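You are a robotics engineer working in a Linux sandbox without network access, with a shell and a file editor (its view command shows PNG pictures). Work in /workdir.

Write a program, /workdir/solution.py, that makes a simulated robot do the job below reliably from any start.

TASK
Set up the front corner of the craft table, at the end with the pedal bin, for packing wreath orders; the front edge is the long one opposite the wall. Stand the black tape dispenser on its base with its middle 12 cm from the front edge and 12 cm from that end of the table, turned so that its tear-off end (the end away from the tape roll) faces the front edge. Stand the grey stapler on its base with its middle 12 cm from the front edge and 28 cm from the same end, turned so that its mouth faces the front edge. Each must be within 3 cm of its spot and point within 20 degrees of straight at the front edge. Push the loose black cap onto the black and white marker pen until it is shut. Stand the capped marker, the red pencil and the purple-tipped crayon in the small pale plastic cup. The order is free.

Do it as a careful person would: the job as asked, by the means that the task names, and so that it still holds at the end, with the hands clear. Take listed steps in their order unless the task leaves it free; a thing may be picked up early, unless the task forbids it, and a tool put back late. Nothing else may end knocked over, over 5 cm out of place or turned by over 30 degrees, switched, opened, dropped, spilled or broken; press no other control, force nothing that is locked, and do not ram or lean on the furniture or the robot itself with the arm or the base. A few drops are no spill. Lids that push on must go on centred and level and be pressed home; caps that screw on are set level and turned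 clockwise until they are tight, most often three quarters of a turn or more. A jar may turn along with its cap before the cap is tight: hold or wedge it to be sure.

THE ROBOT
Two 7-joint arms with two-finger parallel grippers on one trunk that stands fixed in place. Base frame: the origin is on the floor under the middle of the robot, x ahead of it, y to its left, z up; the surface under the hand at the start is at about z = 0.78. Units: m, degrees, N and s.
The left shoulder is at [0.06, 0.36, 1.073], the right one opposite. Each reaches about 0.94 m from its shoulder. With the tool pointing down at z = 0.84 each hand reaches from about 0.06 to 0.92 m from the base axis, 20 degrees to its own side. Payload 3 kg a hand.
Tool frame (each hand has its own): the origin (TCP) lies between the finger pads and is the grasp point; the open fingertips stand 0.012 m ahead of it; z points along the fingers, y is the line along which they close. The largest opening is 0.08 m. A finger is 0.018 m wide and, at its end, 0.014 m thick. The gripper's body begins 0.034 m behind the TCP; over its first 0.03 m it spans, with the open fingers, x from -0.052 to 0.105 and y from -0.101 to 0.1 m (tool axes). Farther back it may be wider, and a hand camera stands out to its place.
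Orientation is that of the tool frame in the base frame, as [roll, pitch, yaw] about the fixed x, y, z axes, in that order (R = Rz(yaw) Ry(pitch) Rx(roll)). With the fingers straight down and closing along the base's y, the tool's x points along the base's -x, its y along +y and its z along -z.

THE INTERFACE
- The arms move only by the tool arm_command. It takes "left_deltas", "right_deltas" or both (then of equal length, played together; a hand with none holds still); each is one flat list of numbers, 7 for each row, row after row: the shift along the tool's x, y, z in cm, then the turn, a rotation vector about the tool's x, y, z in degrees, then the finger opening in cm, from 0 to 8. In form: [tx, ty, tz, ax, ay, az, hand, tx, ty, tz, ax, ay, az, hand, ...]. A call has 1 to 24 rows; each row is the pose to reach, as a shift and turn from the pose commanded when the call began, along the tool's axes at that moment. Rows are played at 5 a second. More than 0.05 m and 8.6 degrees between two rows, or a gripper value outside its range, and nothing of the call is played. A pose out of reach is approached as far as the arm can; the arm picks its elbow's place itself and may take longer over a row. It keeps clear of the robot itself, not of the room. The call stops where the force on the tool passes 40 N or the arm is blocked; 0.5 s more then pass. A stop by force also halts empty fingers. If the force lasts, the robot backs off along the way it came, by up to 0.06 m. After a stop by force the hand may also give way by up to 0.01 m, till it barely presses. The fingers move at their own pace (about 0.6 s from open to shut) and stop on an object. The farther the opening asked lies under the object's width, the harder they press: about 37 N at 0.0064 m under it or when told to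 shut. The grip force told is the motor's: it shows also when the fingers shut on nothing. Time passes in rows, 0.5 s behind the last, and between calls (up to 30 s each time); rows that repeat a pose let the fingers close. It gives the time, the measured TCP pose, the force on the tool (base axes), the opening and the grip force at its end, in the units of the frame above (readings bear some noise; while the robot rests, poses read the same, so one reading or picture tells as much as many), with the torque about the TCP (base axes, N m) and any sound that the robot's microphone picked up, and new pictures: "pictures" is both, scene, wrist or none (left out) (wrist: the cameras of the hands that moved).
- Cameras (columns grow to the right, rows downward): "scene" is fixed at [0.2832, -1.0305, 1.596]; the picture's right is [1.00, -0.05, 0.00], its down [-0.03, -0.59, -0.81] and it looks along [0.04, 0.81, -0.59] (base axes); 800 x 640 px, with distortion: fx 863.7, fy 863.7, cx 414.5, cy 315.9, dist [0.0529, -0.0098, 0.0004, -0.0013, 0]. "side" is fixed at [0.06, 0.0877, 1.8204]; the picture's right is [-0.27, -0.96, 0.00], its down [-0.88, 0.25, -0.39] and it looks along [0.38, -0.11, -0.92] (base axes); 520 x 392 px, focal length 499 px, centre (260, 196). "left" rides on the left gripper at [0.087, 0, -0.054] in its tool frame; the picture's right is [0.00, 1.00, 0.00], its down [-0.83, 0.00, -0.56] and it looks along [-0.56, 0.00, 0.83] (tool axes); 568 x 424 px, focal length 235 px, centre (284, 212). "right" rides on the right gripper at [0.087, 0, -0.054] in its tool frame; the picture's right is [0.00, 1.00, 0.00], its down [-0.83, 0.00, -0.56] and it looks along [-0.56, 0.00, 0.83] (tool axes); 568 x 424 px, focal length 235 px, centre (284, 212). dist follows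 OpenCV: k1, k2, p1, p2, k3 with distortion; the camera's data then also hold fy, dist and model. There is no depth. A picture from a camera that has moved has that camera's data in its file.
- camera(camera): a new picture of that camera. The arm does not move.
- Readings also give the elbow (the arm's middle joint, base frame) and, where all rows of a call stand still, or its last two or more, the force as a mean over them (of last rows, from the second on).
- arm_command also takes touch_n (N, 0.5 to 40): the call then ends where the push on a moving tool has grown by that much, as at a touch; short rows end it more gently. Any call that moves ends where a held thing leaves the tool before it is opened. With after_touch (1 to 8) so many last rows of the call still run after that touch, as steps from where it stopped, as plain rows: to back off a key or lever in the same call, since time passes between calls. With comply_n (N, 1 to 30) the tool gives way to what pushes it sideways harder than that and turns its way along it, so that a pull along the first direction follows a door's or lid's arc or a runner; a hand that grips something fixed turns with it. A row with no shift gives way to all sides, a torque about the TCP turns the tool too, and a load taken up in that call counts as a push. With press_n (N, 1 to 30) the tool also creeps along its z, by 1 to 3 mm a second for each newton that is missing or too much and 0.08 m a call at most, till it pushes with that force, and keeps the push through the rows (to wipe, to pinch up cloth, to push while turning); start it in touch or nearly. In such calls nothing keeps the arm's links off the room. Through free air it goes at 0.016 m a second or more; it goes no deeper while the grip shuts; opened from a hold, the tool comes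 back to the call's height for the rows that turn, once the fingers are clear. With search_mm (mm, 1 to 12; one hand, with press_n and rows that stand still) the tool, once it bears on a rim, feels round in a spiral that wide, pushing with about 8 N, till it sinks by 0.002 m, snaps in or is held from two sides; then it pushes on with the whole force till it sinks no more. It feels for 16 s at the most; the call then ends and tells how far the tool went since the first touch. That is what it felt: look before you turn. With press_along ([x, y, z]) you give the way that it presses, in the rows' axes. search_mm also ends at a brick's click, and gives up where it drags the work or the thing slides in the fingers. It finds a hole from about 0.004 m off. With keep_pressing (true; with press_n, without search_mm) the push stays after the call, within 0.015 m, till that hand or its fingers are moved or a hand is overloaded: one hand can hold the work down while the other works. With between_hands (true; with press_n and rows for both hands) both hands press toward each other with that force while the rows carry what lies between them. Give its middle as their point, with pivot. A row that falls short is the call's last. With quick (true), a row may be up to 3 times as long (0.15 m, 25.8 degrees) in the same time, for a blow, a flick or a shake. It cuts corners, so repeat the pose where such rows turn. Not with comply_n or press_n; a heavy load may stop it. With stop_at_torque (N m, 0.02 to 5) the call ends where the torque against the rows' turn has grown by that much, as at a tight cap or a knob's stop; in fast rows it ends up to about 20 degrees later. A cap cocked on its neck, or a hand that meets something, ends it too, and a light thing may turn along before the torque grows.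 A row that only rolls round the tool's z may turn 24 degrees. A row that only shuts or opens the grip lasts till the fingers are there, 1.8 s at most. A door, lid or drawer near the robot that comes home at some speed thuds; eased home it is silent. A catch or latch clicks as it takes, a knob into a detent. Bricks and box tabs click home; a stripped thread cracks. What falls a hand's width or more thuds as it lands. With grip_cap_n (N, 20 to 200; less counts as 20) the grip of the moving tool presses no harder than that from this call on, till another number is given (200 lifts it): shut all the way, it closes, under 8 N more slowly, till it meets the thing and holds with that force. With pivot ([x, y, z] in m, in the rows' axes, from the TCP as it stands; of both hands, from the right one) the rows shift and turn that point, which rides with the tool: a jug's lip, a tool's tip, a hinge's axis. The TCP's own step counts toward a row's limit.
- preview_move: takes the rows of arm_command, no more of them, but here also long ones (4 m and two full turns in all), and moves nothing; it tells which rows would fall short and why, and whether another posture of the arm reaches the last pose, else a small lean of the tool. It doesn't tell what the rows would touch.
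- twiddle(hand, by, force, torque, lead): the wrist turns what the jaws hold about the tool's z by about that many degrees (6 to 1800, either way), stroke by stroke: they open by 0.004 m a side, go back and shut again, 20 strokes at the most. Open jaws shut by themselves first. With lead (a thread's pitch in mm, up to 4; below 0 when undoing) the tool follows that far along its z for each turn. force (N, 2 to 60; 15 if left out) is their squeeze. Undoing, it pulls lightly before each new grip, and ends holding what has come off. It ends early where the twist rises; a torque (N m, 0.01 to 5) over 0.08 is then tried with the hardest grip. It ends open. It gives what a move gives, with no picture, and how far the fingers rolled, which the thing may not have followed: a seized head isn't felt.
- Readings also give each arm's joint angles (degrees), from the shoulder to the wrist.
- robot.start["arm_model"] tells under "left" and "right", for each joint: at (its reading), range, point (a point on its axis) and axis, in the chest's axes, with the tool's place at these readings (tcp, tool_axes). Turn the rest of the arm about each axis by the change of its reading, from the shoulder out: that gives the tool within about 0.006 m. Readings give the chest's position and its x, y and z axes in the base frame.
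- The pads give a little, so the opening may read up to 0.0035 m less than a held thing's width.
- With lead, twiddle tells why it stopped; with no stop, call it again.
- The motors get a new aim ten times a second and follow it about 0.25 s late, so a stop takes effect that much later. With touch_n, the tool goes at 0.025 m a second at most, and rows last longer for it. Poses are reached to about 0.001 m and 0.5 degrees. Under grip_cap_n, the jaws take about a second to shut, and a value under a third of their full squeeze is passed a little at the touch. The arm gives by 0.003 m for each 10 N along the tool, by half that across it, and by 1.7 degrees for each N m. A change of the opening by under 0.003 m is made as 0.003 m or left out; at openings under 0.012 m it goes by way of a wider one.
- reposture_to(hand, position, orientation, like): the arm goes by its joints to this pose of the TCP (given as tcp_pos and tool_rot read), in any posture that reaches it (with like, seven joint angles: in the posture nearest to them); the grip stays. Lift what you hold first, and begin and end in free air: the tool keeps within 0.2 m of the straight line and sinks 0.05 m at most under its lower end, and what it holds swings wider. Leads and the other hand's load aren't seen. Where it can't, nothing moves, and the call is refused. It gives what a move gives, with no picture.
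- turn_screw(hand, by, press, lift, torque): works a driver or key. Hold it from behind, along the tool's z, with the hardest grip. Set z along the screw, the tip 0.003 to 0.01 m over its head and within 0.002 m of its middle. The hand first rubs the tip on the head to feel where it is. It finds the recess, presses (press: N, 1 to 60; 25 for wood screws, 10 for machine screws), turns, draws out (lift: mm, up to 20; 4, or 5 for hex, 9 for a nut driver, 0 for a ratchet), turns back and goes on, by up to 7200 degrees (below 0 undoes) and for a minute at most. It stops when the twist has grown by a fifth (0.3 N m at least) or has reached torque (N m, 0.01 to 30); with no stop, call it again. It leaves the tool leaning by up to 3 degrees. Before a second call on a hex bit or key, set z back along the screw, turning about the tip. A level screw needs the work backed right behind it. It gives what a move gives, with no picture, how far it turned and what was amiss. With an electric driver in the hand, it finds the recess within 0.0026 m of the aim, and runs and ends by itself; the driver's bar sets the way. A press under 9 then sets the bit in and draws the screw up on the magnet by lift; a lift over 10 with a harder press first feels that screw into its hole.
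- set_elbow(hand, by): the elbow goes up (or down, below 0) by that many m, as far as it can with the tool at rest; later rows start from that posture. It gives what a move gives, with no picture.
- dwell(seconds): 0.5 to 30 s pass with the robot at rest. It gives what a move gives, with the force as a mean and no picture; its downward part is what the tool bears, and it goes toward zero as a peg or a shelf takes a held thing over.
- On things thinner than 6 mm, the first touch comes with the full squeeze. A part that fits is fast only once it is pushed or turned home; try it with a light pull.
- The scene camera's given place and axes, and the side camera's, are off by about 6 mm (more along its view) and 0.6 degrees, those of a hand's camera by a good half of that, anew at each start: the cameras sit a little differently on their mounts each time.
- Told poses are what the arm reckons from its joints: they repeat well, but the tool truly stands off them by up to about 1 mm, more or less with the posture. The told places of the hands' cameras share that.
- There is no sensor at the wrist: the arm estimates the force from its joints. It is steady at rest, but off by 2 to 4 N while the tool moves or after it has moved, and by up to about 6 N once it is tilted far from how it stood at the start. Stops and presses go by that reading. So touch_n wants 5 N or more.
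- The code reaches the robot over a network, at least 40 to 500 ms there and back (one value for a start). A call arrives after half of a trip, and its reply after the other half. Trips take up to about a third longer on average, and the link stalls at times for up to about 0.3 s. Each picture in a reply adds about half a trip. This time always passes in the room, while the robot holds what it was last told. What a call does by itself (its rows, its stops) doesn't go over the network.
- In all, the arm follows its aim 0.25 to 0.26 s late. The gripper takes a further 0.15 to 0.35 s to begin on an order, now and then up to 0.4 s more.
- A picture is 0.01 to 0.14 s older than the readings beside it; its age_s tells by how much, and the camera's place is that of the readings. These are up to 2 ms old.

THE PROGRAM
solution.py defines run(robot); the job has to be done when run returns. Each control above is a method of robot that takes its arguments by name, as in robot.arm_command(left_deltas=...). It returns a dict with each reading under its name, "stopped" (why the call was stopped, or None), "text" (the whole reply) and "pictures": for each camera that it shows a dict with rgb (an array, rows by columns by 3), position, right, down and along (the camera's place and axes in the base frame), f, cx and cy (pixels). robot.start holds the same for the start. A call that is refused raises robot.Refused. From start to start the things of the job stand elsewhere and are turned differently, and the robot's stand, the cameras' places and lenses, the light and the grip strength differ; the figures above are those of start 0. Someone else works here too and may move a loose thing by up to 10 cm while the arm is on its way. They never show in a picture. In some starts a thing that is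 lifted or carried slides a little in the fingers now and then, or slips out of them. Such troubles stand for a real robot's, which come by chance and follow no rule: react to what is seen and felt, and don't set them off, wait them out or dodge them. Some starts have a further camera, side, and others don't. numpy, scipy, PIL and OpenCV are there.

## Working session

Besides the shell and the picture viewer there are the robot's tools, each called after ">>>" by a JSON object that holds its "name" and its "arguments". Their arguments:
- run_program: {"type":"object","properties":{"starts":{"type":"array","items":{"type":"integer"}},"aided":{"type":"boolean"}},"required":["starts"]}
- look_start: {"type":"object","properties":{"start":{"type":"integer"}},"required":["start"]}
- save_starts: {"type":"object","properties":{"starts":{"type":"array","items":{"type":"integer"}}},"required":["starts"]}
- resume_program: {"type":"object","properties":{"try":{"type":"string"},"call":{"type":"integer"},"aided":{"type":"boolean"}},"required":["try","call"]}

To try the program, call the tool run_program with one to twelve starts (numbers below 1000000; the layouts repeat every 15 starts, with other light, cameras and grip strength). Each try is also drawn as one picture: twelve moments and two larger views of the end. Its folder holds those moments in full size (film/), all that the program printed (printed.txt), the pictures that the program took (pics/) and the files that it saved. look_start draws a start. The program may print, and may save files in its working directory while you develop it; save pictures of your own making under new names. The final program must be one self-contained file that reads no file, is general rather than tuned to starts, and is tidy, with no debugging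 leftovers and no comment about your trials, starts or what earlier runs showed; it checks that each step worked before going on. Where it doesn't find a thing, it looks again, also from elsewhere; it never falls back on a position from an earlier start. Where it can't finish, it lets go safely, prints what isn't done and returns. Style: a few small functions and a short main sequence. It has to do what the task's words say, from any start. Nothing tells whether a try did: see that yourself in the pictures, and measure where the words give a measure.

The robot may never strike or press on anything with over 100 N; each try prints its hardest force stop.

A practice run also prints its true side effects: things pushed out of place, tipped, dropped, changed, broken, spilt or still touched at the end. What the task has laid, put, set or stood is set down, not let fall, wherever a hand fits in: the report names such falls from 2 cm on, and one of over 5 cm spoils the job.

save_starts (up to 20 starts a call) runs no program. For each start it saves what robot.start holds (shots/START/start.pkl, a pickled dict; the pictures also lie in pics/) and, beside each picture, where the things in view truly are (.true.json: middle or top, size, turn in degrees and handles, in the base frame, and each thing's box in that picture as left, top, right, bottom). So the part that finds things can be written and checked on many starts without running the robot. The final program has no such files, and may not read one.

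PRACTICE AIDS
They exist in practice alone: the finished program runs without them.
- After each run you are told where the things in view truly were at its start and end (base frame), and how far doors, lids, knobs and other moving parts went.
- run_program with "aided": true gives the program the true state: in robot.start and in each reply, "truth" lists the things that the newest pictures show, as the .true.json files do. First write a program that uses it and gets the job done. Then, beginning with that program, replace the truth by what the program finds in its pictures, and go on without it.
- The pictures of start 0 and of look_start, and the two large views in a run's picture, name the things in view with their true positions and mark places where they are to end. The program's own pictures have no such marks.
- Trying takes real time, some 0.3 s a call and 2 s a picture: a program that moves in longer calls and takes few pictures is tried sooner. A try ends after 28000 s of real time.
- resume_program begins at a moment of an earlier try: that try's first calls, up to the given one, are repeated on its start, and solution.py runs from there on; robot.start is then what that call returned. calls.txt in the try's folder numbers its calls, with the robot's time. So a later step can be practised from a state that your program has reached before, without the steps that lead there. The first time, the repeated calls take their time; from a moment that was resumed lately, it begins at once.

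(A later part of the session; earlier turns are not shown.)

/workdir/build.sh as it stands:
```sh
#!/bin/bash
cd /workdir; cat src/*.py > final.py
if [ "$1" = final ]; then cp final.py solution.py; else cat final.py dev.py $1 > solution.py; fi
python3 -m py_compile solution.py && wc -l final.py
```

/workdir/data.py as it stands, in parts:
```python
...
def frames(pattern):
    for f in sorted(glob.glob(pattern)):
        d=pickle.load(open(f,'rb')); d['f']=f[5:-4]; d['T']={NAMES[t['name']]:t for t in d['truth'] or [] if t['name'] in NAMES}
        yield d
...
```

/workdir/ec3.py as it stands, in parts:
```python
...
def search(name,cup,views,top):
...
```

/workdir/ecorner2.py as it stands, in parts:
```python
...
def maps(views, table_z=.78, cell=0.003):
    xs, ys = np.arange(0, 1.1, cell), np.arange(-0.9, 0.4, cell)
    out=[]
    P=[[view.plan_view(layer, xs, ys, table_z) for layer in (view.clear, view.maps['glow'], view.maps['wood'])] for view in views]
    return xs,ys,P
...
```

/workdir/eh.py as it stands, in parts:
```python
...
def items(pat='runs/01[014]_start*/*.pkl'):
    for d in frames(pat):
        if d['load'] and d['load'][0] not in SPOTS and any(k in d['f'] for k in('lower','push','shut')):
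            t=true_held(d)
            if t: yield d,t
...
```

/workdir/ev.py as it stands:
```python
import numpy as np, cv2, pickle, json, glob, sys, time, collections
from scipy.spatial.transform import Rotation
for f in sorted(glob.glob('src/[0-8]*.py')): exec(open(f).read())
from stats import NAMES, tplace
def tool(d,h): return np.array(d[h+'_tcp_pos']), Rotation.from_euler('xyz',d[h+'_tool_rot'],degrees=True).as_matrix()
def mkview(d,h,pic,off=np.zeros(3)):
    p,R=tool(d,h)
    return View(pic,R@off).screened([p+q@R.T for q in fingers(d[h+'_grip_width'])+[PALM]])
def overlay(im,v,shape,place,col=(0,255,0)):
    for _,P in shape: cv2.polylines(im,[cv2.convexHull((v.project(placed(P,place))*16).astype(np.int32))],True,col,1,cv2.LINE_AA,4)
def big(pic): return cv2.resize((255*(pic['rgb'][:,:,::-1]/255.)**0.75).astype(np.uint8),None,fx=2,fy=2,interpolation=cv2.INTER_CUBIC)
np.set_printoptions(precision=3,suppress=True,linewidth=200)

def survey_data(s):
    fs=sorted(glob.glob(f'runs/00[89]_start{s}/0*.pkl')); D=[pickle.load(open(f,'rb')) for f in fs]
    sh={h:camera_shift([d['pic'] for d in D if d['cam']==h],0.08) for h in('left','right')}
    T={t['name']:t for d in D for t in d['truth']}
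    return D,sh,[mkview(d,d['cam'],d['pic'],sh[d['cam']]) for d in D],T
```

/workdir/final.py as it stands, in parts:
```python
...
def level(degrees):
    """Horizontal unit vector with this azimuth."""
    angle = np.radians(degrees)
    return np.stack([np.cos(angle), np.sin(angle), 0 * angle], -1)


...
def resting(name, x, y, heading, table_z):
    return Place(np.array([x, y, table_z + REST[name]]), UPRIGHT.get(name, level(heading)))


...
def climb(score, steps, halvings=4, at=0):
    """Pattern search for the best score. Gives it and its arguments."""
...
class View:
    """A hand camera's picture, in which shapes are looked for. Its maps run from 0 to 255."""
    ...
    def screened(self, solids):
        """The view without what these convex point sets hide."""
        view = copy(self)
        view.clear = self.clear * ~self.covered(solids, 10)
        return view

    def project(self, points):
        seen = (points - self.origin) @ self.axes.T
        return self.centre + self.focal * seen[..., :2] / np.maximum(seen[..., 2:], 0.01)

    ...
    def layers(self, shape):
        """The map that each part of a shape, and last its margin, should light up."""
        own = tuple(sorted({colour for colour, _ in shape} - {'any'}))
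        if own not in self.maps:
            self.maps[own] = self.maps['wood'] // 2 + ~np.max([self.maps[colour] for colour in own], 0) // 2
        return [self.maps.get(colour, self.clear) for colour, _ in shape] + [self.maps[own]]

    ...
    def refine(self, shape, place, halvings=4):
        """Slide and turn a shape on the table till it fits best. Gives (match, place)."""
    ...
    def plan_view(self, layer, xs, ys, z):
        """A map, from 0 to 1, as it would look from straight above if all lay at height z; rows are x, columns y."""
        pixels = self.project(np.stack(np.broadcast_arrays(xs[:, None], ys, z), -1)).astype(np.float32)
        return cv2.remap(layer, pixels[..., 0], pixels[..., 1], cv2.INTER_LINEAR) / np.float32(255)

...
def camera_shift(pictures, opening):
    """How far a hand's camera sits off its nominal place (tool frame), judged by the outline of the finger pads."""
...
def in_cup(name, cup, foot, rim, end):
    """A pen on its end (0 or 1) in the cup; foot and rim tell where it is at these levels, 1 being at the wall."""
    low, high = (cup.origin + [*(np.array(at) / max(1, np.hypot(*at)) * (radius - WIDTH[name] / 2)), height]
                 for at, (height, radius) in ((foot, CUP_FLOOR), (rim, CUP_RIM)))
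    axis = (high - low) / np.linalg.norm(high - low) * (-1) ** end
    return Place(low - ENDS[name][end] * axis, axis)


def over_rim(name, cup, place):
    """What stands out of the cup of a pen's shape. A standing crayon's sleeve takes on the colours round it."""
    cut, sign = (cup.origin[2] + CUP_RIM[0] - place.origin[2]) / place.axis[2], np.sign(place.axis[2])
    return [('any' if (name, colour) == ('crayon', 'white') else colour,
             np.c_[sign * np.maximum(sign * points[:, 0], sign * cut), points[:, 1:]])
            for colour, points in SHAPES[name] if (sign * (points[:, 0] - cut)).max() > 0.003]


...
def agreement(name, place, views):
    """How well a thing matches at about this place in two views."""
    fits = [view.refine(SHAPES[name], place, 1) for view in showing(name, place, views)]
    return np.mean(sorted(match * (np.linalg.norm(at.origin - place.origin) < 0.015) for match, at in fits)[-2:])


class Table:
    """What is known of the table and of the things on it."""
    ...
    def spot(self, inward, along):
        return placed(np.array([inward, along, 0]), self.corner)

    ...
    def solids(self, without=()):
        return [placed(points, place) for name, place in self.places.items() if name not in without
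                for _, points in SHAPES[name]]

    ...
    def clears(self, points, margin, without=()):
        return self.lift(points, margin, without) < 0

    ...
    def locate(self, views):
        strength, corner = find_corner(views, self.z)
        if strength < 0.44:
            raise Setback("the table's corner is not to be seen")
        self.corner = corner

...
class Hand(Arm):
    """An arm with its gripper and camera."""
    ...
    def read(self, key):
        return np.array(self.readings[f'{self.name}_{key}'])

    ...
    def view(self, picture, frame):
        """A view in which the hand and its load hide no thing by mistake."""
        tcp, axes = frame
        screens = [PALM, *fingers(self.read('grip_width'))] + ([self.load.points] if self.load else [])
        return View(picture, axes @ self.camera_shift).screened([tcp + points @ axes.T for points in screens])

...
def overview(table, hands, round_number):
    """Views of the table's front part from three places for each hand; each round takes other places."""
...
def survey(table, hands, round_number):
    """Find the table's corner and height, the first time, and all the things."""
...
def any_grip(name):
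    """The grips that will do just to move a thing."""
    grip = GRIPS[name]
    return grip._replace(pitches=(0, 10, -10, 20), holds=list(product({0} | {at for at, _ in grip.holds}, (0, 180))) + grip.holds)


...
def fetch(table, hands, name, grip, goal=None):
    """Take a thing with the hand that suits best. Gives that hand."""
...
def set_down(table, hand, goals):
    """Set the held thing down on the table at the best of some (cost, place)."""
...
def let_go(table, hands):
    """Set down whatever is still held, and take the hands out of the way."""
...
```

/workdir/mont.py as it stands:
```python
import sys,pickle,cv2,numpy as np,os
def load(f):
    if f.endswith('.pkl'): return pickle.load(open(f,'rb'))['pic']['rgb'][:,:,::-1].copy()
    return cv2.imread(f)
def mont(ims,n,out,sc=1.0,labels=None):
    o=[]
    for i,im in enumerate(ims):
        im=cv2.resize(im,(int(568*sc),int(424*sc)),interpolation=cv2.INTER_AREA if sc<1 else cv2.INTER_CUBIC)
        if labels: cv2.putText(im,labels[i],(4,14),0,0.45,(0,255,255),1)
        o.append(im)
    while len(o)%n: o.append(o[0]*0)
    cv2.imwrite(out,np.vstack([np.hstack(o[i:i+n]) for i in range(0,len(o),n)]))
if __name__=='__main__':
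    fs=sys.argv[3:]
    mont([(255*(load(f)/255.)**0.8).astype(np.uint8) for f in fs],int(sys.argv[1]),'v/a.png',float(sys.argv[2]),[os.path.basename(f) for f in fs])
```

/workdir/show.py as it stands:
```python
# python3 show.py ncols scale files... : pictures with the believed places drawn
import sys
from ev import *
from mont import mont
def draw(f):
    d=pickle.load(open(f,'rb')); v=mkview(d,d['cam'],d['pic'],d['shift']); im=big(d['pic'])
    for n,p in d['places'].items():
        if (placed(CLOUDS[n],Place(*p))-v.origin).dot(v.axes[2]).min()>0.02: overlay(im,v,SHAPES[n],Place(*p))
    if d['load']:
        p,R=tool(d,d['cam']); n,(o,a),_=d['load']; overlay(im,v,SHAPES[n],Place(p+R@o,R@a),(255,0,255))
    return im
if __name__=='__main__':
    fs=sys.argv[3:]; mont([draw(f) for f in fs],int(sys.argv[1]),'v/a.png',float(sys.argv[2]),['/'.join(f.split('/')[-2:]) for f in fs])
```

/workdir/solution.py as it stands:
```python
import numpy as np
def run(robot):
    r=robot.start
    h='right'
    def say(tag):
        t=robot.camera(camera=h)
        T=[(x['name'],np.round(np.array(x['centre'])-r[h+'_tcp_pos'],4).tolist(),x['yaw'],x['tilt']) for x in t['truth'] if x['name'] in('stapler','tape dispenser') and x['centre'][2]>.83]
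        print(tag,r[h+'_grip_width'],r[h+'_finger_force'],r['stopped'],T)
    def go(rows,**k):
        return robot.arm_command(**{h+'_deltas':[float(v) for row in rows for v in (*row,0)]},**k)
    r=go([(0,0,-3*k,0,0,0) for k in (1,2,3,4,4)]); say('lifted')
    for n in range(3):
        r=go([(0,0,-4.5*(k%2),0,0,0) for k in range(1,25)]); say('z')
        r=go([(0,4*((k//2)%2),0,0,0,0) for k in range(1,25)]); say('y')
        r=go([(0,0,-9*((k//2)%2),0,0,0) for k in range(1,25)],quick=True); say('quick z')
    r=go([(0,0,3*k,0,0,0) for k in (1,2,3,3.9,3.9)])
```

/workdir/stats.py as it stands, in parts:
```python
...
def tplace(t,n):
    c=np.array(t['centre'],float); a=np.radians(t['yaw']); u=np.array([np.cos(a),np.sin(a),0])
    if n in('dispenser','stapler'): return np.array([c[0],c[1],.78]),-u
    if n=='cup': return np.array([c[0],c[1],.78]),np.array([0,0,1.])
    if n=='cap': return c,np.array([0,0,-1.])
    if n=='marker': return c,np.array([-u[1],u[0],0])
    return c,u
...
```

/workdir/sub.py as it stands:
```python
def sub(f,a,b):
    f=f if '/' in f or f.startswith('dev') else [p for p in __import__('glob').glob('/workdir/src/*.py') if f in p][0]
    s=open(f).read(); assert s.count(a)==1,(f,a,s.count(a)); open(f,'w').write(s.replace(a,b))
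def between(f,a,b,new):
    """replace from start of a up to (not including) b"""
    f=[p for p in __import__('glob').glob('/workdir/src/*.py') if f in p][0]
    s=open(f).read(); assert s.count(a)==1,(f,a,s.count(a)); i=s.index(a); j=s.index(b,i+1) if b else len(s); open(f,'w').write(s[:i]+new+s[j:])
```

>>> {"name": "resume_program", "arguments": {"try": "032_start2057", "call": 102, "aided": true}}

```text
start 2057: the program ran to its end; ended at 281 s after 21 calls; force stops 0; side effects: tape dispenser is still touched; picture: runs/035_start2057/film.png
truly, at the start (base frame, m): marker pen middle [0.541, -0.06, 0.789], turned 0.0 degrees; glue stick cup middle [0.635, 0.009, 0.81], turned -163.0 degrees; pencil middle [0.35, 0.03, 0.784], turned -90.0 degrees; crayon middle [0.386, 0.391, 0.784], turned -78.0 degrees; tape dispenser middle [0.499, 0.117, 0.816], turned -120.0 degrees; craft table right corner top [0.43, -0.16, 0.78], turned -90.0 degrees; stapler middle [0.347, 0.24, 0.796], turned -90.0 degrees; marker pen cap middle [0.54, -0.26, 0.802], turned -90.0 degrees; stapler arm middle [0.347, 0.239, 0.821], turned to -0.0 degrees (shut 0.0, open 9.0); small bowl middle [0.71, -0.13, 0.801], turned -90.0 degrees; sponge middle [0.73, -0.29, 0.796]; bead jar lid middle [0.815, -0.205, 0.859], turned -90.0 degrees; bead jar middle [0.815, -0.205, 0.821], turned -90.0 degrees
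truly, at the end (base frame, m): marker pen middle [0.635, -0.006, 0.84], turned 180.0 degrees; glue stick cup middle [0.635, 0.008, 0.81], turned -163.0 degrees; pencil middle [0.35, 0.03, 0.784], turned -90.0 degrees; crayon middle [0.386, 0.391, 0.784], turned -78.0 degrees; tape dispenser middle [0.499, 0.11, 0.818], turned -123.0 degrees; craft table right corner top [0.43, -0.16, 0.78], turned -90.0 degrees; stapler middle [0.347, 0.24, 0.796], turned -90.0 degrees; stapler arm middle [0.347, 0.239, 0.821], turned to -0.0 degrees (shut 0.0, open 9.0); marker pen cap middle [0.633, -0.031, 0.887], turned -32.0 degrees; small bowl middle [0.71, -0.13, 0.801], turned -90.0 degrees; plywood plaque middle [0.85, 0.03, 0.783], turned -86.0 degrees; bead jar middle [0.815, -0.205, 0.821], turned -90.0 degrees; bead jar lid middle [0.815, -0.205, 0.859], turned -90.0 degrees; paint dish middle [0.885, -0.11, 0.793], turned -90.0 degrees
truly, parts that move: stapler arm turns from 0 (shut) to 9 (open) degrees: -0 at the start, -0 to -0 on the way, -0 at the end
lifted 0.058 33.1 None [('tape dispenser', [0.0069, 0.0096, -0.011], -123.0, 0)]
z 0.058 33.2 None [('tape dispenser', [0.0069, 0.0092, -0.0127], -123.0, 0)]
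y 0.058 33.0 None [('tape dispenser', [0.0066, 0.0094, -0.011], -123.0, 0)]
quick z 0.058 32.8 None [('tape dispenser', [0.0066, 0.0105, -0.0132], -123.0, 0)]
z 0.058 33.2 None [('tape dispenser', [0.0069, 0.01, -0.0135], -123.0, 0)]
y 0.058 33.5 None [('tape dispenser', [0.0065, 0.0104, -0.0109], -123.0, 0)]
quick z 0.058 33.2 None [('tape dispenser', [0.006, 0.0088, -0.0148], -123.0, 0)]
z 0.058 33.0 None [('tape dispenser', [0.0064, 0.0096, -0.0112], -123.0, 0)]
y 0.058 32.7 None [('tape dispenser', [0.0071, 0.0104, -0.0108], -123.0, 0)]
quick z 0.058 33.3 None [('tape dispenser', [0.0062, 0.0095, -0.0131], -123.0, 0)]
```

```bash
cd /workdir; cat dev_short.py; cat > dev_mat.py <<'E'


def _run(robot):
    table, readings = Table(), dict(robot.start)
    hands = left, right = [Hand(robot, name, readings, table) for name in ('left', 'right')]
    left.other, right.other = right, left
    survey(table, hands, 0)
    for name, inward, along, heading in (('cap', .3, .52, 0), ('crayon', .31, .6, 60), ('marker', .34, .7, 80), ('pencil', .285, .74, 85), ('stapler', .3, .93, 90)):
        try:
            goal = resting(name, *table.spot(inward, along)[:2], heading, table.z)
            hand = fetch(table, hands, name, any_grip(name), goal)
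            table.clutter[:] = 0
            set_down(table, hand, [(0, goal)])
        except Setback as e:
            print(name, e)
            let_go(table, hands)
    overview(table, hands, 0); overview(table, hands, 1)
    let_go(table, hands)
E
./build.sh dev_mat.py; python3 - <<'E'
from data import *
C=pickle.load(open('corners.pkl','rb')); e=C[53]; V=[mkview(d,d['cam'],d['pic'],e['sh'][d['cam']]) for d in e['D']]
xs=e['c'][0]+np.arange(0,.6,.001); ys=e['c'][1]+np.arange(0,1.1,.001)
ims=[]
for k in (1,):
    v=V[k]; im=big(e['D'][k]['pic']); o=np.dstack([v.plan_view(im[...,c].copy(),xs,ys,.78)*255 for c in range(3)]).astype(np.uint8).copy()
    for x in range(0,600,100): cv2.line(o,(0,x),(1100,x),(0,255,0),1)
    for y in range(0,1100,100): cv2.line(o,(y,0),(y,600),(0,255,0),1)
    ims.append(o)
cv2.imwrite('v/a.png',np.vstack(ims))
E
```

```text
ROUNDS = 6
1291 final.py
```

View /workdir/v/a.png

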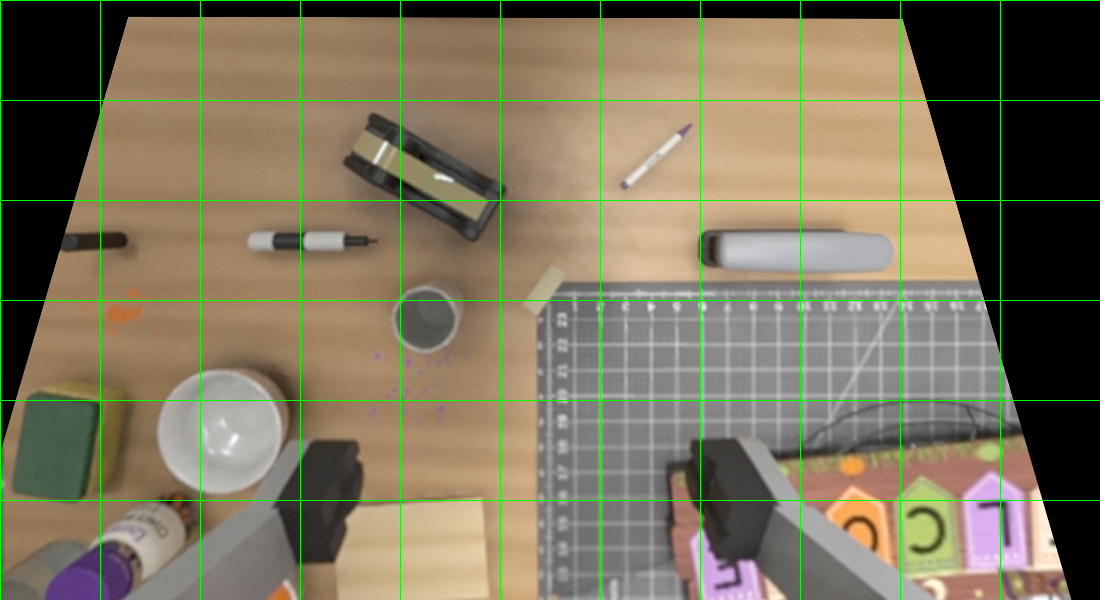

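```bash
cd /workdir; sed -i "s/(('cap', .3, .52, 0).*:$/(('crayon', .36, .62, 60), ('marker', .37, .75, 85), ('pencil', .315, .73, 85), ('cap', .31, .58, 0), ('stapler', .325, .93, 90)):/" dev_mat.py; grep crayon dev_mat.py; ./build.sh dev_mat.py
```

```text
    for name, inward, along, heading in (('crayon', .36, .62, 60), ('marker', .37, .75, 85), ('pencil', .315, .73, 85), ('cap', .31, .58, 0), ('stapler', .325, .93, 90)):
1291 final.py
```

>>> {"name": "run_program", "arguments": {"starts": [53,21], "aided": true}}

```text
start 53: the program ran to its end; ended at 314 s after 160 calls; force stops 1, the hardest at 40 N; side effects: bead bowl was pushed out of place; picture: runs/036_start53/film.png
truly, at the start (base frame, m): marker pen middle [0.491, 0.04, 0.789], turned 0.0 degrees; glue stick cup middle [0.555, 0.159, 0.81], turned -15.0 degrees; pencil middle [0.262, 0.139, 0.784], turned 88.0 degrees; crayon middle [0.408, 0.375, 0.784], turned 132.0 degrees; tape dispenser middle [0.43, 0.15, 0.816], turned -120.0 degrees; craft table right corner top [0.38, -0.06, 0.78], turned -90.0 degrees; stapler middle [0.5, 0.491, 0.796], turned -90.0 degrees; bead jar lid middle [0.765, -0.105, 0.859], turned -90.0 degrees; bead jar middle [0.765, -0.105, 0.821], turned -90.0 degrees; sponge middle [0.68, -0.19, 0.796]; small bowl middle [0.66, -0.03, 0.801], turned -90.0 degrees; marker pen cap middle [0.49, -0.16, 0.802], turned -90.0 degrees; brush water jar middle [0.82, -0.21, 0.822], turned -90.0 degrees; stapler arm middle [0.5, 0.489, 0.821], turned to -0.0 degrees (shut 0.0, open 9.0); paint dish middle [0.835, -0.01, 0.793], turned -90.0 degrees; craft brush middle [0.94, -0.149, 0.784], turned -87.0 degrees
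truly, at the end (base frame, m): marker pen middle [0.616, 0.468, 0.791], turned -5.0 degrees; glue stick cup middle [0.555, 0.159, 0.81], turned -15.0 degrees; pencil middle [0.569, 0.446, 0.786], turned 84.0 degrees; crayon middle [0.612, 0.337, 0.786], turned 59.0 degrees; tape dispenser middle [0.43, 0.15, 0.816], turned -120.0 degrees; craft table right corner top [0.38, -0.06, 0.78], turned -90.0 degrees; stapler middle [0.578, 0.644, 0.798], turned -91.0 degrees; stapler arm middle [0.578, 0.643, 0.823], turned to -0.0 degrees (shut 0.0, open 9.0); marker pen cap middle [0.562, 0.296, 0.804], turned -60.0 degrees
truly, parts that move: stapler arm turns from 0 (shut) to 9 (open) degrees: -0 at the start, -0 to 0.2 on the way, -0 at the end
cpu 59 calls 160 MB 420

start 21: the program ran to its end; ended at 323 s after 142 calls; force stops 0; side effects: none; picture: runs/036_start21/film.png
truly, at the start (base frame, m): marker pen middle [0.491, -0.11, 0.789], turned 0.0 degrees; glue stick cup middle [0.551, -0.204, 0.81], turned 113.0 degrees; pencil middle [0.304, 0.159, 0.784], turned -94.0 degrees; crayon middle [0.405, 0.322, 0.784], turned 92.0 degrees; tape dispenser middle [0.43, 0.0, 0.816], turned -120.0 degrees; craft table right corner top [0.38, -0.21, 0.78], turned -90.0 degrees; stapler middle [0.302, 0.341, 0.796], turned -90.0 degrees; marker pen cap middle [0.49, -0.31, 0.802], turned -90.0 degrees; small bowl middle [0.66, -0.18, 0.801], turned -90.0 degrees; bead jar lid middle [0.765, -0.255, 0.859], turned -90.0 degrees; sponge middle [0.68, -0.34, 0.796]; bead jar middle [0.765, -0.255, 0.821], turned -90.0 degrees; plywood plaque middle [0.8, -0.02, 0.783], turned -86.0 degrees; brush water jar middle [0.82, -0.36, 0.822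], turned -90.0 degrees; welcome sign middle [0.763, 0.472, 0.801], turned -84.0 degrees; paint dish middle [0.835, -0.16, 0.793], turned -90.0 degrees
truly, at the end (base frame, m): marker pen middle [0.625, 0.322, 0.791], turned -6.0 degrees; glue stick cup middle [0.551, -0.204, 0.81], turned 113.0 degrees; pencil middle [0.566, 0.303, 0.786], turned 85.0 degrees; crayon middle [0.612, 0.193, 0.786], turned 60.0 degrees; tape dispenser middle [0.43, 0.0, 0.816], turned -120.0 degrees; craft table right corner top [0.38, -0.21, 0.78], turned -90.0 degrees; stapler middle [0.302, 0.341, 0.796], turned -90.0 degrees; stapler arm middle [0.302, 0.34, 0.821], turned to -0.0 degrees (shut 0.0, open 9.0)
truly, parts that move: stapler arm turns from 0 (shut) to 9 (open) degrees: -0 at the start, -0 to -0 on the way, -0 at the end
stapler no hand has room and reach for it
cpu 55 calls 142 MB 419
```

```bash
cd /workdir; grep -B8 -A5 "STOP" runs/036_start53/log.txt | cut -c1-160; ls runs/036_start53 | grep overview; python3 show.py 3 0.7 $(ls runs/036_start53/*overview.pkl | sed -n 7,12p)
```

```text
[11]      camera [ 0.3 -1.9 -1.9]
[16]        truth cap [0.49, -0.16, 0.802] -90.0 0 pic 4
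[22]      camera [-1.5 -0.8  1.3]
[22]    stock 0.78 [ 0.252 -0.282  0.78 ] {'dispenser': [0.429, 0.151], 'stapler': [0.498, 0.493], 'cup': [0.557, 0.158], 'marker': [0.493, 0.041], 'pencil': [0
[22]    > feel_table
[26]      approach right [  0.352   0.268   0.83  180.      0.   ] j [65 42  1 93  0 45 65]
[29]      feel right left mm 43.0 F [1.1 1.3 0.1]
[32]      approach right [  0.552  -0.082   0.83  180.      0.   ] j [ 34  25  -4 124   3  31  27]
[34]      STOP stopped in row 5 (right hand): the force on the tool passed its limit at 40 N (the readings are from after the stop); the commanded pose is now t
[35]      feel right left mm 42.8 F [ 0.8  2.1 -0.3]
[36]    stock 0.7803 [ 0.252 -0.282  0.78 ] {'dispenser': [0.429, 0.151], 'stapler': [0.498, 0.493], 'cup': [0.553, 0.159], 'marker': [0.49, 0.04], 'pencil': [0
[36]  > fetch crayon
[40]    approach left [  0.428   0.35    0.875 132.149  10.   ] j [-10  -5  13 157 -10  35 -35]
[41]    find crayon True 0.8 err mm [-1.1, 0.3, 0.3] az 133 tilt 90 true 132.0 0
001_overview.pkl
002_overview.pkl
003_overview.pkl
004_overview.pkl
005_overview.pkl
006_overview.pkl
017_overview.pkl
018_overview.pkl
019_overview.pkl
020_overview.pkl
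021_overview.pkl
022_overview.pkl
023_overview.pkl
024_overview.pkl
025_overview.pkl
026_overview.pkl
027_overview.pkl
028_overview.pkl
```

View /workdir/runs/036_start53/film.png

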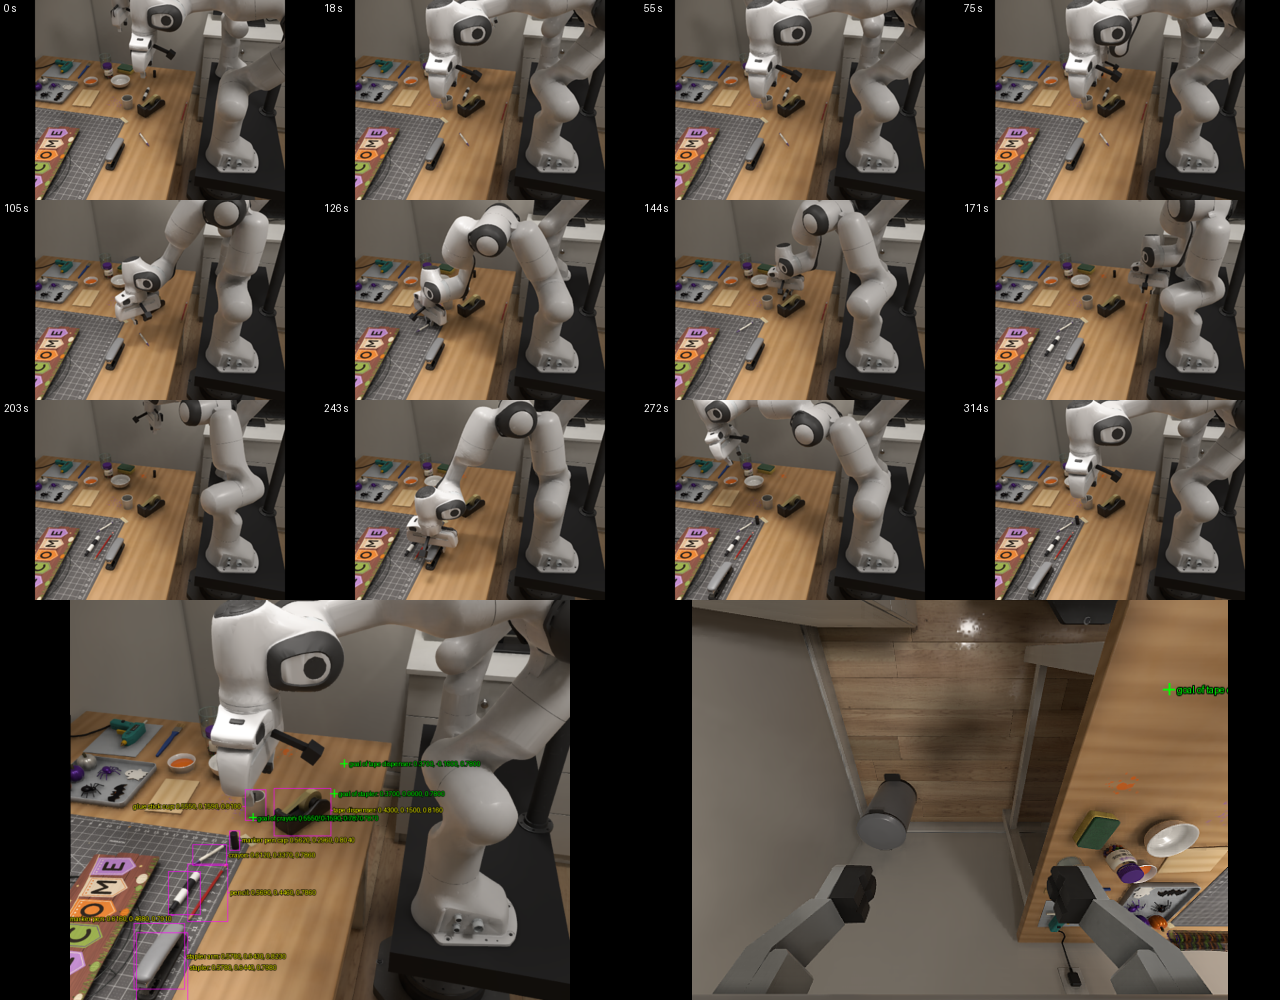

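```bash
cd /workdir; python3 - <<'E'
import pickle,glob
last={}
for f in sorted(glob.glob('runs/036_start53/*.pkl')):
    d=pickle.load(open(f,'rb'))
    for t in d['truth']:
        if 'bowl' in t['name'] or 'bead' in t['name']:
            c=t.get('centre')
            if last.get(t['name'])!=c: print(f[-18:],d['call'],t['name'],c,t.get('yaw'))
            last[t['name']]=c
E
sed -n 20,200p runs/036_start53/log.txt | grep -v "truth\|feel\|grip" | cut -c1-130
```

```text
3/002_overview.pkl 8 small bowl [0.66, -0.03, 0.801] -90.0
3/003_overview.pkl 11 bead jar lid [0.765, -0.105, 0.859] -90.0
3/003_overview.pkl 11 bead jar [0.765, -0.105, 0.821] -90.0
3/014_set_down.pkl 100 small bowl [0.692, -0.013, 0.801] -131.0
[36]  > fetch crayon
[40]    approach left [  0.428   0.35    0.875 132.149  10.   ] j [-10  -5  13 157 -10  35 -35]
[41]    find crayon True 0.8 err mm [-1.1, 0.3, 0.3] az 133 tilt 90 true 132.0 0
[45]  > set_down left
[47]    approach left [ 0.595  0.309  0.825 60.    10.1  ] j [-15  24  20 130 -38  28 -83]
[52]    find crayon True 0.66 err mm [-1.5, -0.1, -1.7] az 59 tilt 90 true 59.0 0
[52]  > fetch marker
[56]    approach left [ 0.49   0.04   0.874 90.716  0.   ] j [ 24  16  12 130  -6  34 -49]
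[57]    find marker True 0.83 err mm [-0.4, 1.3, 0.3] az 90 tilt 90 true 0.0 90
[61]  > set_down left
[63]    approach left [ 0.622  0.468  0.824 85.    -0.1  ] j [ -15   27    4  122   -4   31 -103]
[68]    find marker False 0.37 err mm [6.0, 0.0, -1.7] az 85 tilt 90 true -5.0 90
[68]  > fetch pencil
[72]    approach left [ 0.259  0.087  0.875 88.568 10.   ] j [ 53  -9   2 162 -10  36 -28]
[73]    find pencil True 0.66 err mm [-1.0, 1.7, 0.0] az 89 tilt 90 true 88.0 0
[77]  > set_down left
[79]    approach left [ 0.563  0.397  0.825 85.     9.7  ] j [ 20  20 -22 137  -6  23 -90]
[84]    find pencil False 0.46 err mm [-2.0, 2.0, -2.0] az 85 tilt 90 true 84.0 18
[84]  > fetch cap
[88]    approach left [ 0.49  -0.163  0.898 30.     0.   ] j [ 49  34   2  97  -1  50 -99]
[89]    find cap True 0.87 err mm [1.0, 1.8, 0.8] az 0 tilt 0 true -90.0 0
[93]  > set_down left
[95]    approach left [ 0.562  0.298  0.848 60.     0.   ] j [  20   16  -12  136    6   29 -118]
[100]    find cap True 0.58 err mm [-1.2, 0.1, -1.2] az 0 tilt 0 true -60.0 0
[100]  > fetch stapler
[102]    approach left [ 0.498  0.493  0.906 90.     0.   ] j [   9    1  -26  145    0   34 -107]
[103]    find stapler True 0.73 err mm [-1.2, 3.3, -15.7] az 90 tilt 90 true -90.0 0
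[107]  > set_down left
[109]    approach left [ 0.577  0.648  0.857 90.    -0.001] j [  -5   28  -25  118   19   38 -132]
[114]    find stapler False 0.45 err mm [-1.0, 4.0, -17.7] az 90 tilt 90 true -91.0 0
[114]  > overview
[136]  > overview
[158]  > let_go
```

```bash
cd /workdir; cat > emat0.py <<'E'
from data import *
ims=[]
for r in ('53','21'):
    d=list(frames(f'runs/036_start{r}/*_overview.pkl'))[7]; v=mkview(d,d['cam'],d['pic'],d['shift'])
    c=v.project(np.array(d['T']['pencil']['centre'])).astype(int); w=np.s_[max(0,c[1]-100):c[1]+150,max(0,c[0]-260):c[0]+190]
    L=[big(d['pic'])[w]]+[cv2.cvtColor(v.maps[k][w],cv2.COLOR_GRAY2BGR) for k in('white','black','gloss','flat','grey')]
    L=[cv2.resize(x,(450,250)) for x in L]
    ims+=[np.hstack(L[:3]),np.hstack(L[3:])]
cv2.imwrite('v/a.png',np.vstack(ims))
E
python3 emat0.py
```

```text
(no output)
```

View /workdir/v/a.png

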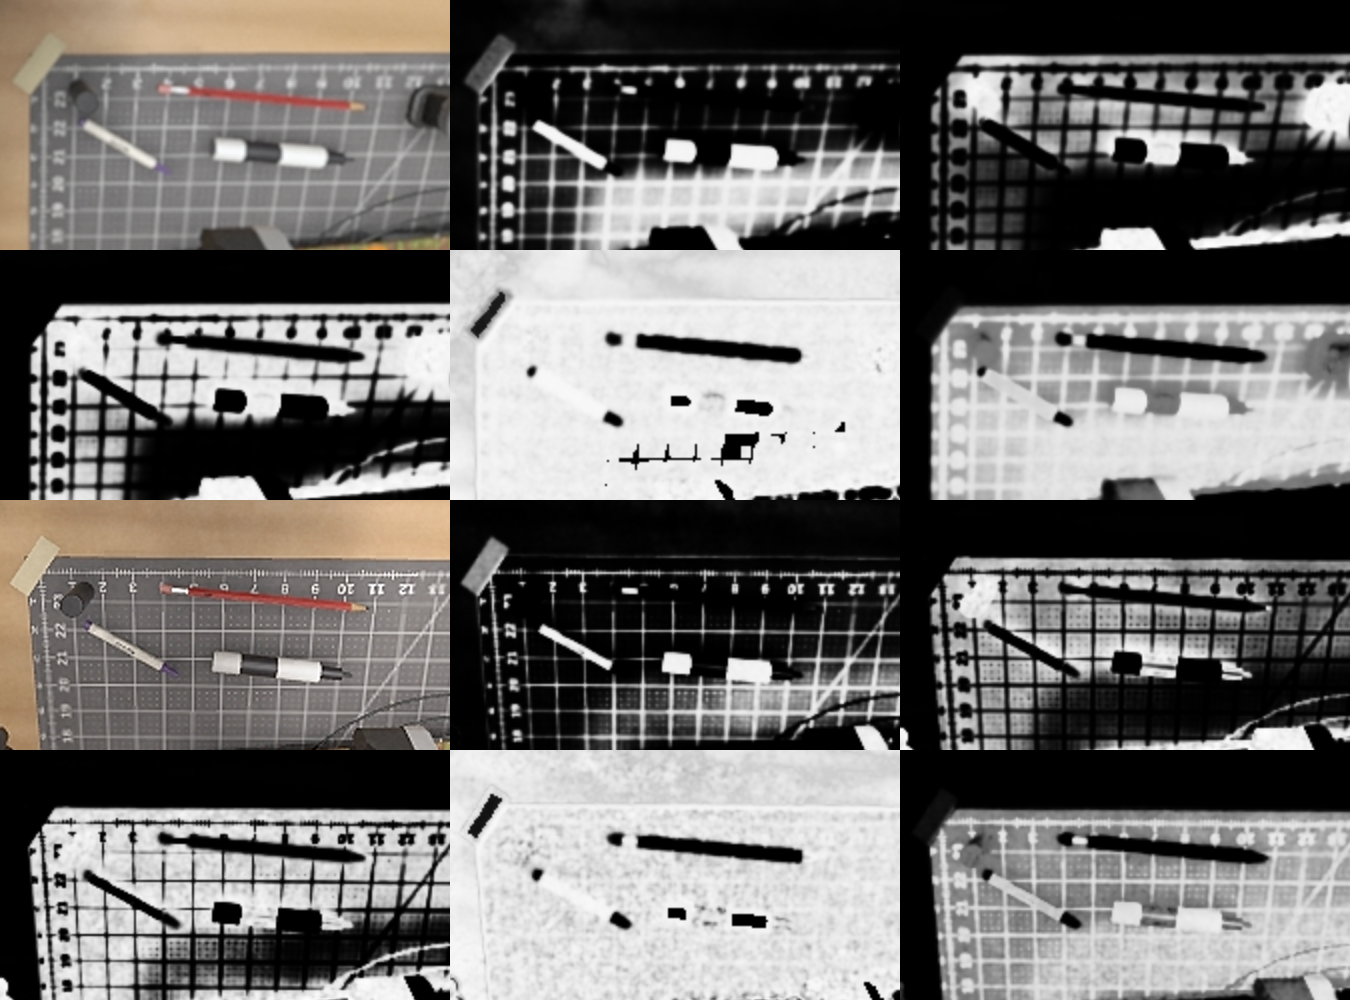

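```bash
cd /workdir; cat ec3.py; cat > es5.py <<'E'
# agreement of true and false candidates in overviews: python3 es5.py parity names...
from data import *
def sets():
    for r in ('53','21'):
        D=list(frames(f'runs/036_start{r}/*_overview.pkl'))
        for k in (1,2): yield f'mat{r}.{k}',D[6*k:6*k+6]
    for r in sorted(glob.glob('runs/032_start*')+glob.glob('runs/023_start4[5-9]')):
        D=list(frames(r+'/*_overview.pkl'))
        yield r[5:],D[:6]
        yield r[5:]+'.end',D[-6:]
for i,(tag,D) in enumerate(sets()):
    if (i//2)%2!=int(sys.argv[1]): continue
    sh={h:camera_shift([d['pic'] for d in D if d['cam']==h],0.08) for h in('left','right')}
    V=[mkview(d,d['cam'],d['pic'],sh[d['cam']]) for d in D]; T={n:t for d in D for n,t in d['T'].items()}
    t=Table(); t.locate(V); t.shut='end' in tag
    if t.shut: t.places={n:Place(*p) for n,p in D[-1]['places'].items()}
    else:
        for n in('dispenser','stapler','cup'): t.places[n]=Place(*tplace(T[n],n))
    out=[]
    for name in ('capped marker' if t.shut else 'marker','pencil','crayon'):
        tr=T.get(name.split()[-1]); on=tr and tr['centre'][2]<.82 and name!='fallen cap'
        found=[]; W=[v.screened(t.solids([name])) for v in V]
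        for v in W:
            low,high=np.maximum(v.origin[:2]-[.25,.42],t.corner.origin[:2]),v.origin[:2]+[.25,.42]
            found+=v.search(name,np.transpose([low,high]),.78)
        found.sort(key=first,reverse=True); good=[0]; bad=[0]
        for m,p in found:
            if not t.clears(np.array([[*p.origin[:2],.78]]),.008,[name]): continue
            e=np.linalg.norm((p.origin-tr['centre'])[:2]) if on else 9
            L=good if e<.012 else bad if e>(.16 if name=='pencil' else .08) else None
            if L is not None and len(L)<6: L.append(agreement(name,p,W))
        out.append(f"{name[:4]} {max(good)*100:2.0f}/{max(bad)*100:2.0f}")
    print(tag.ljust(18),' '.join(out),flush=True)
E
export OMP_NUM_THREADS=1; (timeout 570 python3 es5.py 0 > o0.txt 2>&1 &  timeout 570 python3 es5.py 1 > o1.txt 2>&1; wait); cat o0.txt o1.txt | sort
```

```text
from data import *
groups=[]
for r in sorted(glob.glob('runs/01[79]_start*')+glob.glob('runs/020_start*')):
    D=list(frames(r+'/*_look_into_cup.pkl')); g=[]
    for d in D+[None]:
        if g and (d is None or int(d['f'].split('/')[1][:3])!=int(g[-1]['f'].split('/')[1][:3])+1):
            if len(g)>1: groups.append(g)
            g=[]
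        if d: g.append(d)
def search(name,cup,views,top):
    def match(at, end):
        place = in_cup(name, cup, at[:2], at[2:], end)
        matches = sorted(view.match(over_rim(name, cup, place), place) for view in views)
        return (matches[-2] + np.mean(matches)) / 2
    guesses = [(np.r_[level(foot)[:2], size * level(rim)[:2]], end) for foot, rim, size, end in product(range(0, 360, 40), range(0, 360, 15), (0.4, 0.75, 1), (0, 1))]
    guesses.sort(key=lambda e:-match(*e))
    res=[climb(lambda at: match(at, end), [0.3, 0.3, 0.15, 0.15], 2, g)[0] for g,end in guesses[:top]]
    def fine(g,end):
        def m(at): return match(np.r_[at[:2],at[2:]+.6*(at[:2]-g[:2])],end)
        return climb(m,[.4,.4,.1,.1],2,g)[0]
    res2=[fine(*e) for e in guesses[:top]]
    return [res[0],max(res[:3]),max(res),res2[0],max(res2[:3]),max(res2)]
n=0
for i,g in enumerate(groups):
    T=g[-1]['T']; inside='pencil' in T and T['pencil']['centre'][2]>.84
    if not inside and i%4: continue
    n+=1
    if n%2!=int(sys.argv[1]): continue
    V=[mkview(d,d['cam'],d['pic'],d['shift']) for d in g]
    for k in sorted({2,len(V)}):
        cup=max((v.refine(SHAPES['cup'],Place(*g[k-1]['places']['cup'])) for v in V[k-1:k]),key=first)[1]
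        print(g[0]['f'][:15],k,'IN ' if inside else 'out',np.round(search('pencil',cup,V[:k],8),2),flush=True)
023_start45        mark 68/37 penc 78/43 cray 79/46
023_start45.end    capp  0/36 penc  0/17 cray  0/47
023_start46        mark 77/38 penc 71/40 cray 78/44
023_start46.end    capp  0/28 penc  0/37 cray  0/44
023_start47        mark 76/37 penc 78/33 cray 79/43
023_start47.end    capp  0/41 penc  0/14 cray  0/42
023_start48        mark 72/36 penc 73/31 cray 77/46
023_start48.end    capp  0/37 penc  0/20 cray  0/43
023_start49        mark 81/44 penc 74/42 cray 81/42
023_start49.end    capp  0/45 penc  0/40 cray  0/49
032_start2014      mark 79/41 penc 72/39 cray 77/35
032_start2014.end  capp  0/39 penc  0/37 cray  0/51
032_start2025      mark 69/35 penc 78/42 cray 78/46
032_start2025.end  capp  0/41 penc  0/43 cray  0/44
032_start2047      mark 74/38 penc 76/30 cray 73/44
032_start2047.end  capp  0/38 penc  0/30 cray  0/41
032_start2052      mark 76/38 penc 76/ 0 cray 76/39
032_start2052.end  capp  0/37 penc  0/28 cray  0/40
032_start2053      mark 77/37 penc 74/34 cray 76/44
032_start2053.end  capp  0/37 penc  0/25 cray  0/42
032_start2057      mark 75/36 penc 78/30 cray 77/42
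032_start2057.end  capp  0/41 penc  0/25 cray  0/43
032_start2068      mark 80/36 penc 75/30 cray 76/44
032_start2068.end  capp  0/37 penc  0/33 cray  0/44
032_start2079      mark 76/42 penc 77/37 cray 75/47
032_start2079.end  capp  0/40 penc  0/37 cray  0/44
032_start2083      mark 77/37 penc 75/29 cray 77/44
032_start2083.end  capp  0/39 penc  0/42 cray  0/44
032_start2089      mark 81/47 penc 72/44 cray 79/38
032_start2089.end  capp  0/42 penc  0/62 cray  0/47
032_start2093      mark 77/44 penc 72/43 cray 78/50
032_start2093.end  capp  0/38 penc  0/42 cray  0/49
032_start66        mark 72/39 penc 76/35 cray 74/49
032_start66.end    capp  0/42 penc  0/ 0 cray  0/47
mat21.1            mark 52/39 penc 44/36 cray 63/49
mat21.2            mark 50/42 penc 44/34 cray 61/48
mat53.1            mark 49/41 penc 42/43 cray 66/44
mat53.2            mark 50/37 penc 43/42 cray 64/44
```

```bash
cd /workdir; cat > ec4.py <<'E'
from data import *
groups=[]
for r in sorted(glob.glob('runs/032_start*')+glob.glob('runs/026_start*')):
    D=list(frames(r+'/*_look_into_cup.pkl')); g=[]
    for d in D+[None]:
        if g and (d is None or int(d['f'].split('/')[1][:3])!=int(g[-1]['f'].split('/')[1][:3])+1):
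            if len(g)>1: groups.append(g)
            g=[]
        if d: g.append(d)
def search(name,cup,views):
    def match(at, end):
        place = in_cup(name, cup, at[:2], at[2:], end)
        matches = sorted(view.match(over_rim(name, cup, place), place) for view in views)
        return (matches[-2] + np.mean(matches)) / 2
    guesses = [(np.r_[level(foot)[:2], size * level(rim)[:2]], end) for foot, rim, size, end in product(range(0, 360, 40), range(0, 360, 15), (0.4, 0.75, 1), (0, 1))]
    guesses.sort(key=lambda e:-match(*e))
    return max(climb(lambda at: match(at, end), [0.3, 0.3, 0.15, 0.15], 2, g)[0] for g,end in guesses[:3])
old=View.layers
def new(self, shape):
    own = tuple(sorted({colour for colour, _ in shape} - {'any','metal'}))
    if own not in self.maps:
        self.maps[own] = self.maps['wood'] // 2 + ~np.max([self.maps[colour] for colour in own], 0) // 2
    return [self.maps.get(colour, self.clear) for colour, _ in shape] + [self.maps[own]]
n=0
for i,g in enumerate(groups):
    T=g[-1]['T']; inside='pencil' in T and T['pencil']['centre'][2]>.84
    if not inside and i%3: continue
    n+=1
    if n%2!=int(sys.argv[1]): continue
    V=[mkview(d,d['cam'],d['pic'],d['shift']) for d in g][:2]
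    cup=V[1].refine(SHAPES['cup'],Place(*g[1]['places']['cup']))[1]; r=[]
    for View.layers in (old,new): r.append(search('pencil',cup,V))
    print('IN ' if inside else 'out',np.round(r,2),g[0]['f'][:17],flush=True)
E
export OMP_NUM_THREADS=1; (timeout 570 python3 ec4.py 0 > o0.txt 2>&1 &  timeout 570 python3 ec4.py 1 > o1.txt 2>&1; wait); cat o0.txt o1.txt | sort | awk '{printf "%s %s %s | ", $1,$2,$3} END {print ""}'
```

```text
IN [0.27 0.32] | IN [0.28 0.33] | IN [0.33 0.33] | IN [0.33 0.35] | IN [0.34 0.34] | IN [0.34 0.39] | IN [0.38 0.38] | IN [0.42 0.42] | IN [0.42 0.48] | IN [0.45 0.45] | IN [0.46 0.46] | IN [0.46 0.46] | IN [0.46 0.46] | IN [0.47 0.47] | IN [0.48 0.45] | IN [0.48 0.48] | IN [0.48 0.48] | IN [0.51 0.51] | IN [0.51 0.51] | IN [0.51 0.52] | IN [0.53 0.53] | IN [0.53 0.55] | IN [0.54 0.59] | IN [0.55 0.55] | IN [0.55 0.55] | IN [0.55 0.57] | IN [0.55 0.57] | IN [0.56 0.56] | IN [0.56 0.56] | IN [0.56 0.56] | IN [0.57 0.57] | IN [0.57 0.57] | IN [0.58 0.61] | IN [0.59 0.59] | IN [0.6 0.6] | IN [0.61 0.61] | IN [0.62 0.62] | IN [0.64 0.64] | IN [0.65 0.65] | IN [0.65 0.65] | IN [0.66 0.66] | IN [0.68 0.68] | IN [0.72 0.72] | IN [0.73 0.73] | IN [0.74 0.74] | IN [0.75 0.75] | out [0.16 0.2 | out [0.16 0.2 | out [0.16 0.21] | out [0.16 0.21] | out [0.17 0.21] | out [0.17 0.21] | out [0.17 0.21] | out [0.17 0.21] | out [0.18 0.19] | out [0.18 0.2 | out [0.18 0.2 | out [0.18 0.21] | out [0.18 0.21] | out [0.18 0.21] | out [0.18 0.21] | out [0.18 0.21] | out [0.18 0.21] | out [0.18 0.22] | out [0.19 0.2 | 
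```

```bash
cd /workdir; python3 - <<'E'
from sub import *
sub('vision',"- {'any'}))","- {'any', 'metal'}))")
s=open('es5.py').read()
s=s.replace("for name in ('capped marker' if t.shut else 'marker','pencil','crayon'):","for name in ('pencil','cup','stapler','dispenser'):\n        if t.shut and name!='pencil': continue")
open('es6.py','w').write(s)
E
export OMP_NUM_THREADS=1; (timeout 570 python3 es6.py 0 > o0.txt 2>&1 &  timeout 570 python3 es6.py 1 > o1.txt 2>&1; wait); cat o0.txt o1.txt | sort
```

```text
023_start45        penc 78/39 cup 80/53 stap 71/55 disp 86/40
023_start45.end    penc  0/20
023_start46        penc 73/44 cup 76/54 stap 79/55 disp 79/44
023_start46.end    penc  0/40
023_start47        penc 79/36 cup 86/53 stap 74/56 disp 82/40
023_start47.end    penc  0/14
023_start48        penc 73/33 cup 80/56 stap 81/53 disp 83/41
023_start48.end    penc  0/23
023_start49        penc 76/46 cup 85/55 stap 77/55 disp 80/41
023_start49.end    penc  0/45
032_start2014      penc 73/43 cup 80/55 stap 74/53 disp 78/43
032_start2014.end  penc  0/40
032_start2025      penc 78/45 cup 84/55 stap 72/54 disp 85/43
032_start2025.end  penc  0/46
032_start2047      penc 76/34 cup 83/56 stap 79/56 disp 80/41
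032_start2047.end  penc  0/31
032_start2052      penc 76/ 0 cup 79/53 stap 73/53 disp 83/36
032_start2052.end  penc  0/ 0
032_start2053      penc 75/36 cup 79/55 stap 73/51 disp 83/42
032_start2053.end  penc  0/36
032_start2057      penc 78/38 cup 85/53 stap 70/54 disp 83/41
032_start2057.end  penc  0/32
032_start2068      penc 75/34 cup 82/55 stap 73/52 disp 83/40
032_start2068.end  penc  0/34
032_start2079      penc 77/41 cup 77/54 stap 66/54 disp 83/49
032_start2079.end  penc  0/42
032_start2083      penc 76/33 cup 82/57 stap 73/52 disp 84/41
032_start2083.end  penc  0/46
032_start2089      penc 75/47 cup 82/55 stap 77/54 disp 79/43
032_start2089.end  penc  0/62
032_start2093      penc 74/47 cup 80/55 stap 80/54 disp 79/42
032_start2093.end  penc  0/42
032_start66        penc 77/37 cup 80/53 stap 71/54 disp 86/40
032_start66.end    penc  0/ 0
mat21.1            penc 65/39 cup 80/54 stap 72/54 disp 84/42
mat21.2            penc 65/40 cup 80/54 stap 69/55 disp 83/40
mat53.1            penc 63/46 cup 72/55 stap  0/56 disp 78/43
mat53.2            penc 63/46 cup 75/56 stap  0/56 disp 81/41
```

```bash
cd /workdir; ./build.sh; tail -1 runs/036_start21/calls.txt
```

```text
1291 final.py
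142 322.5 s reposture_to
```

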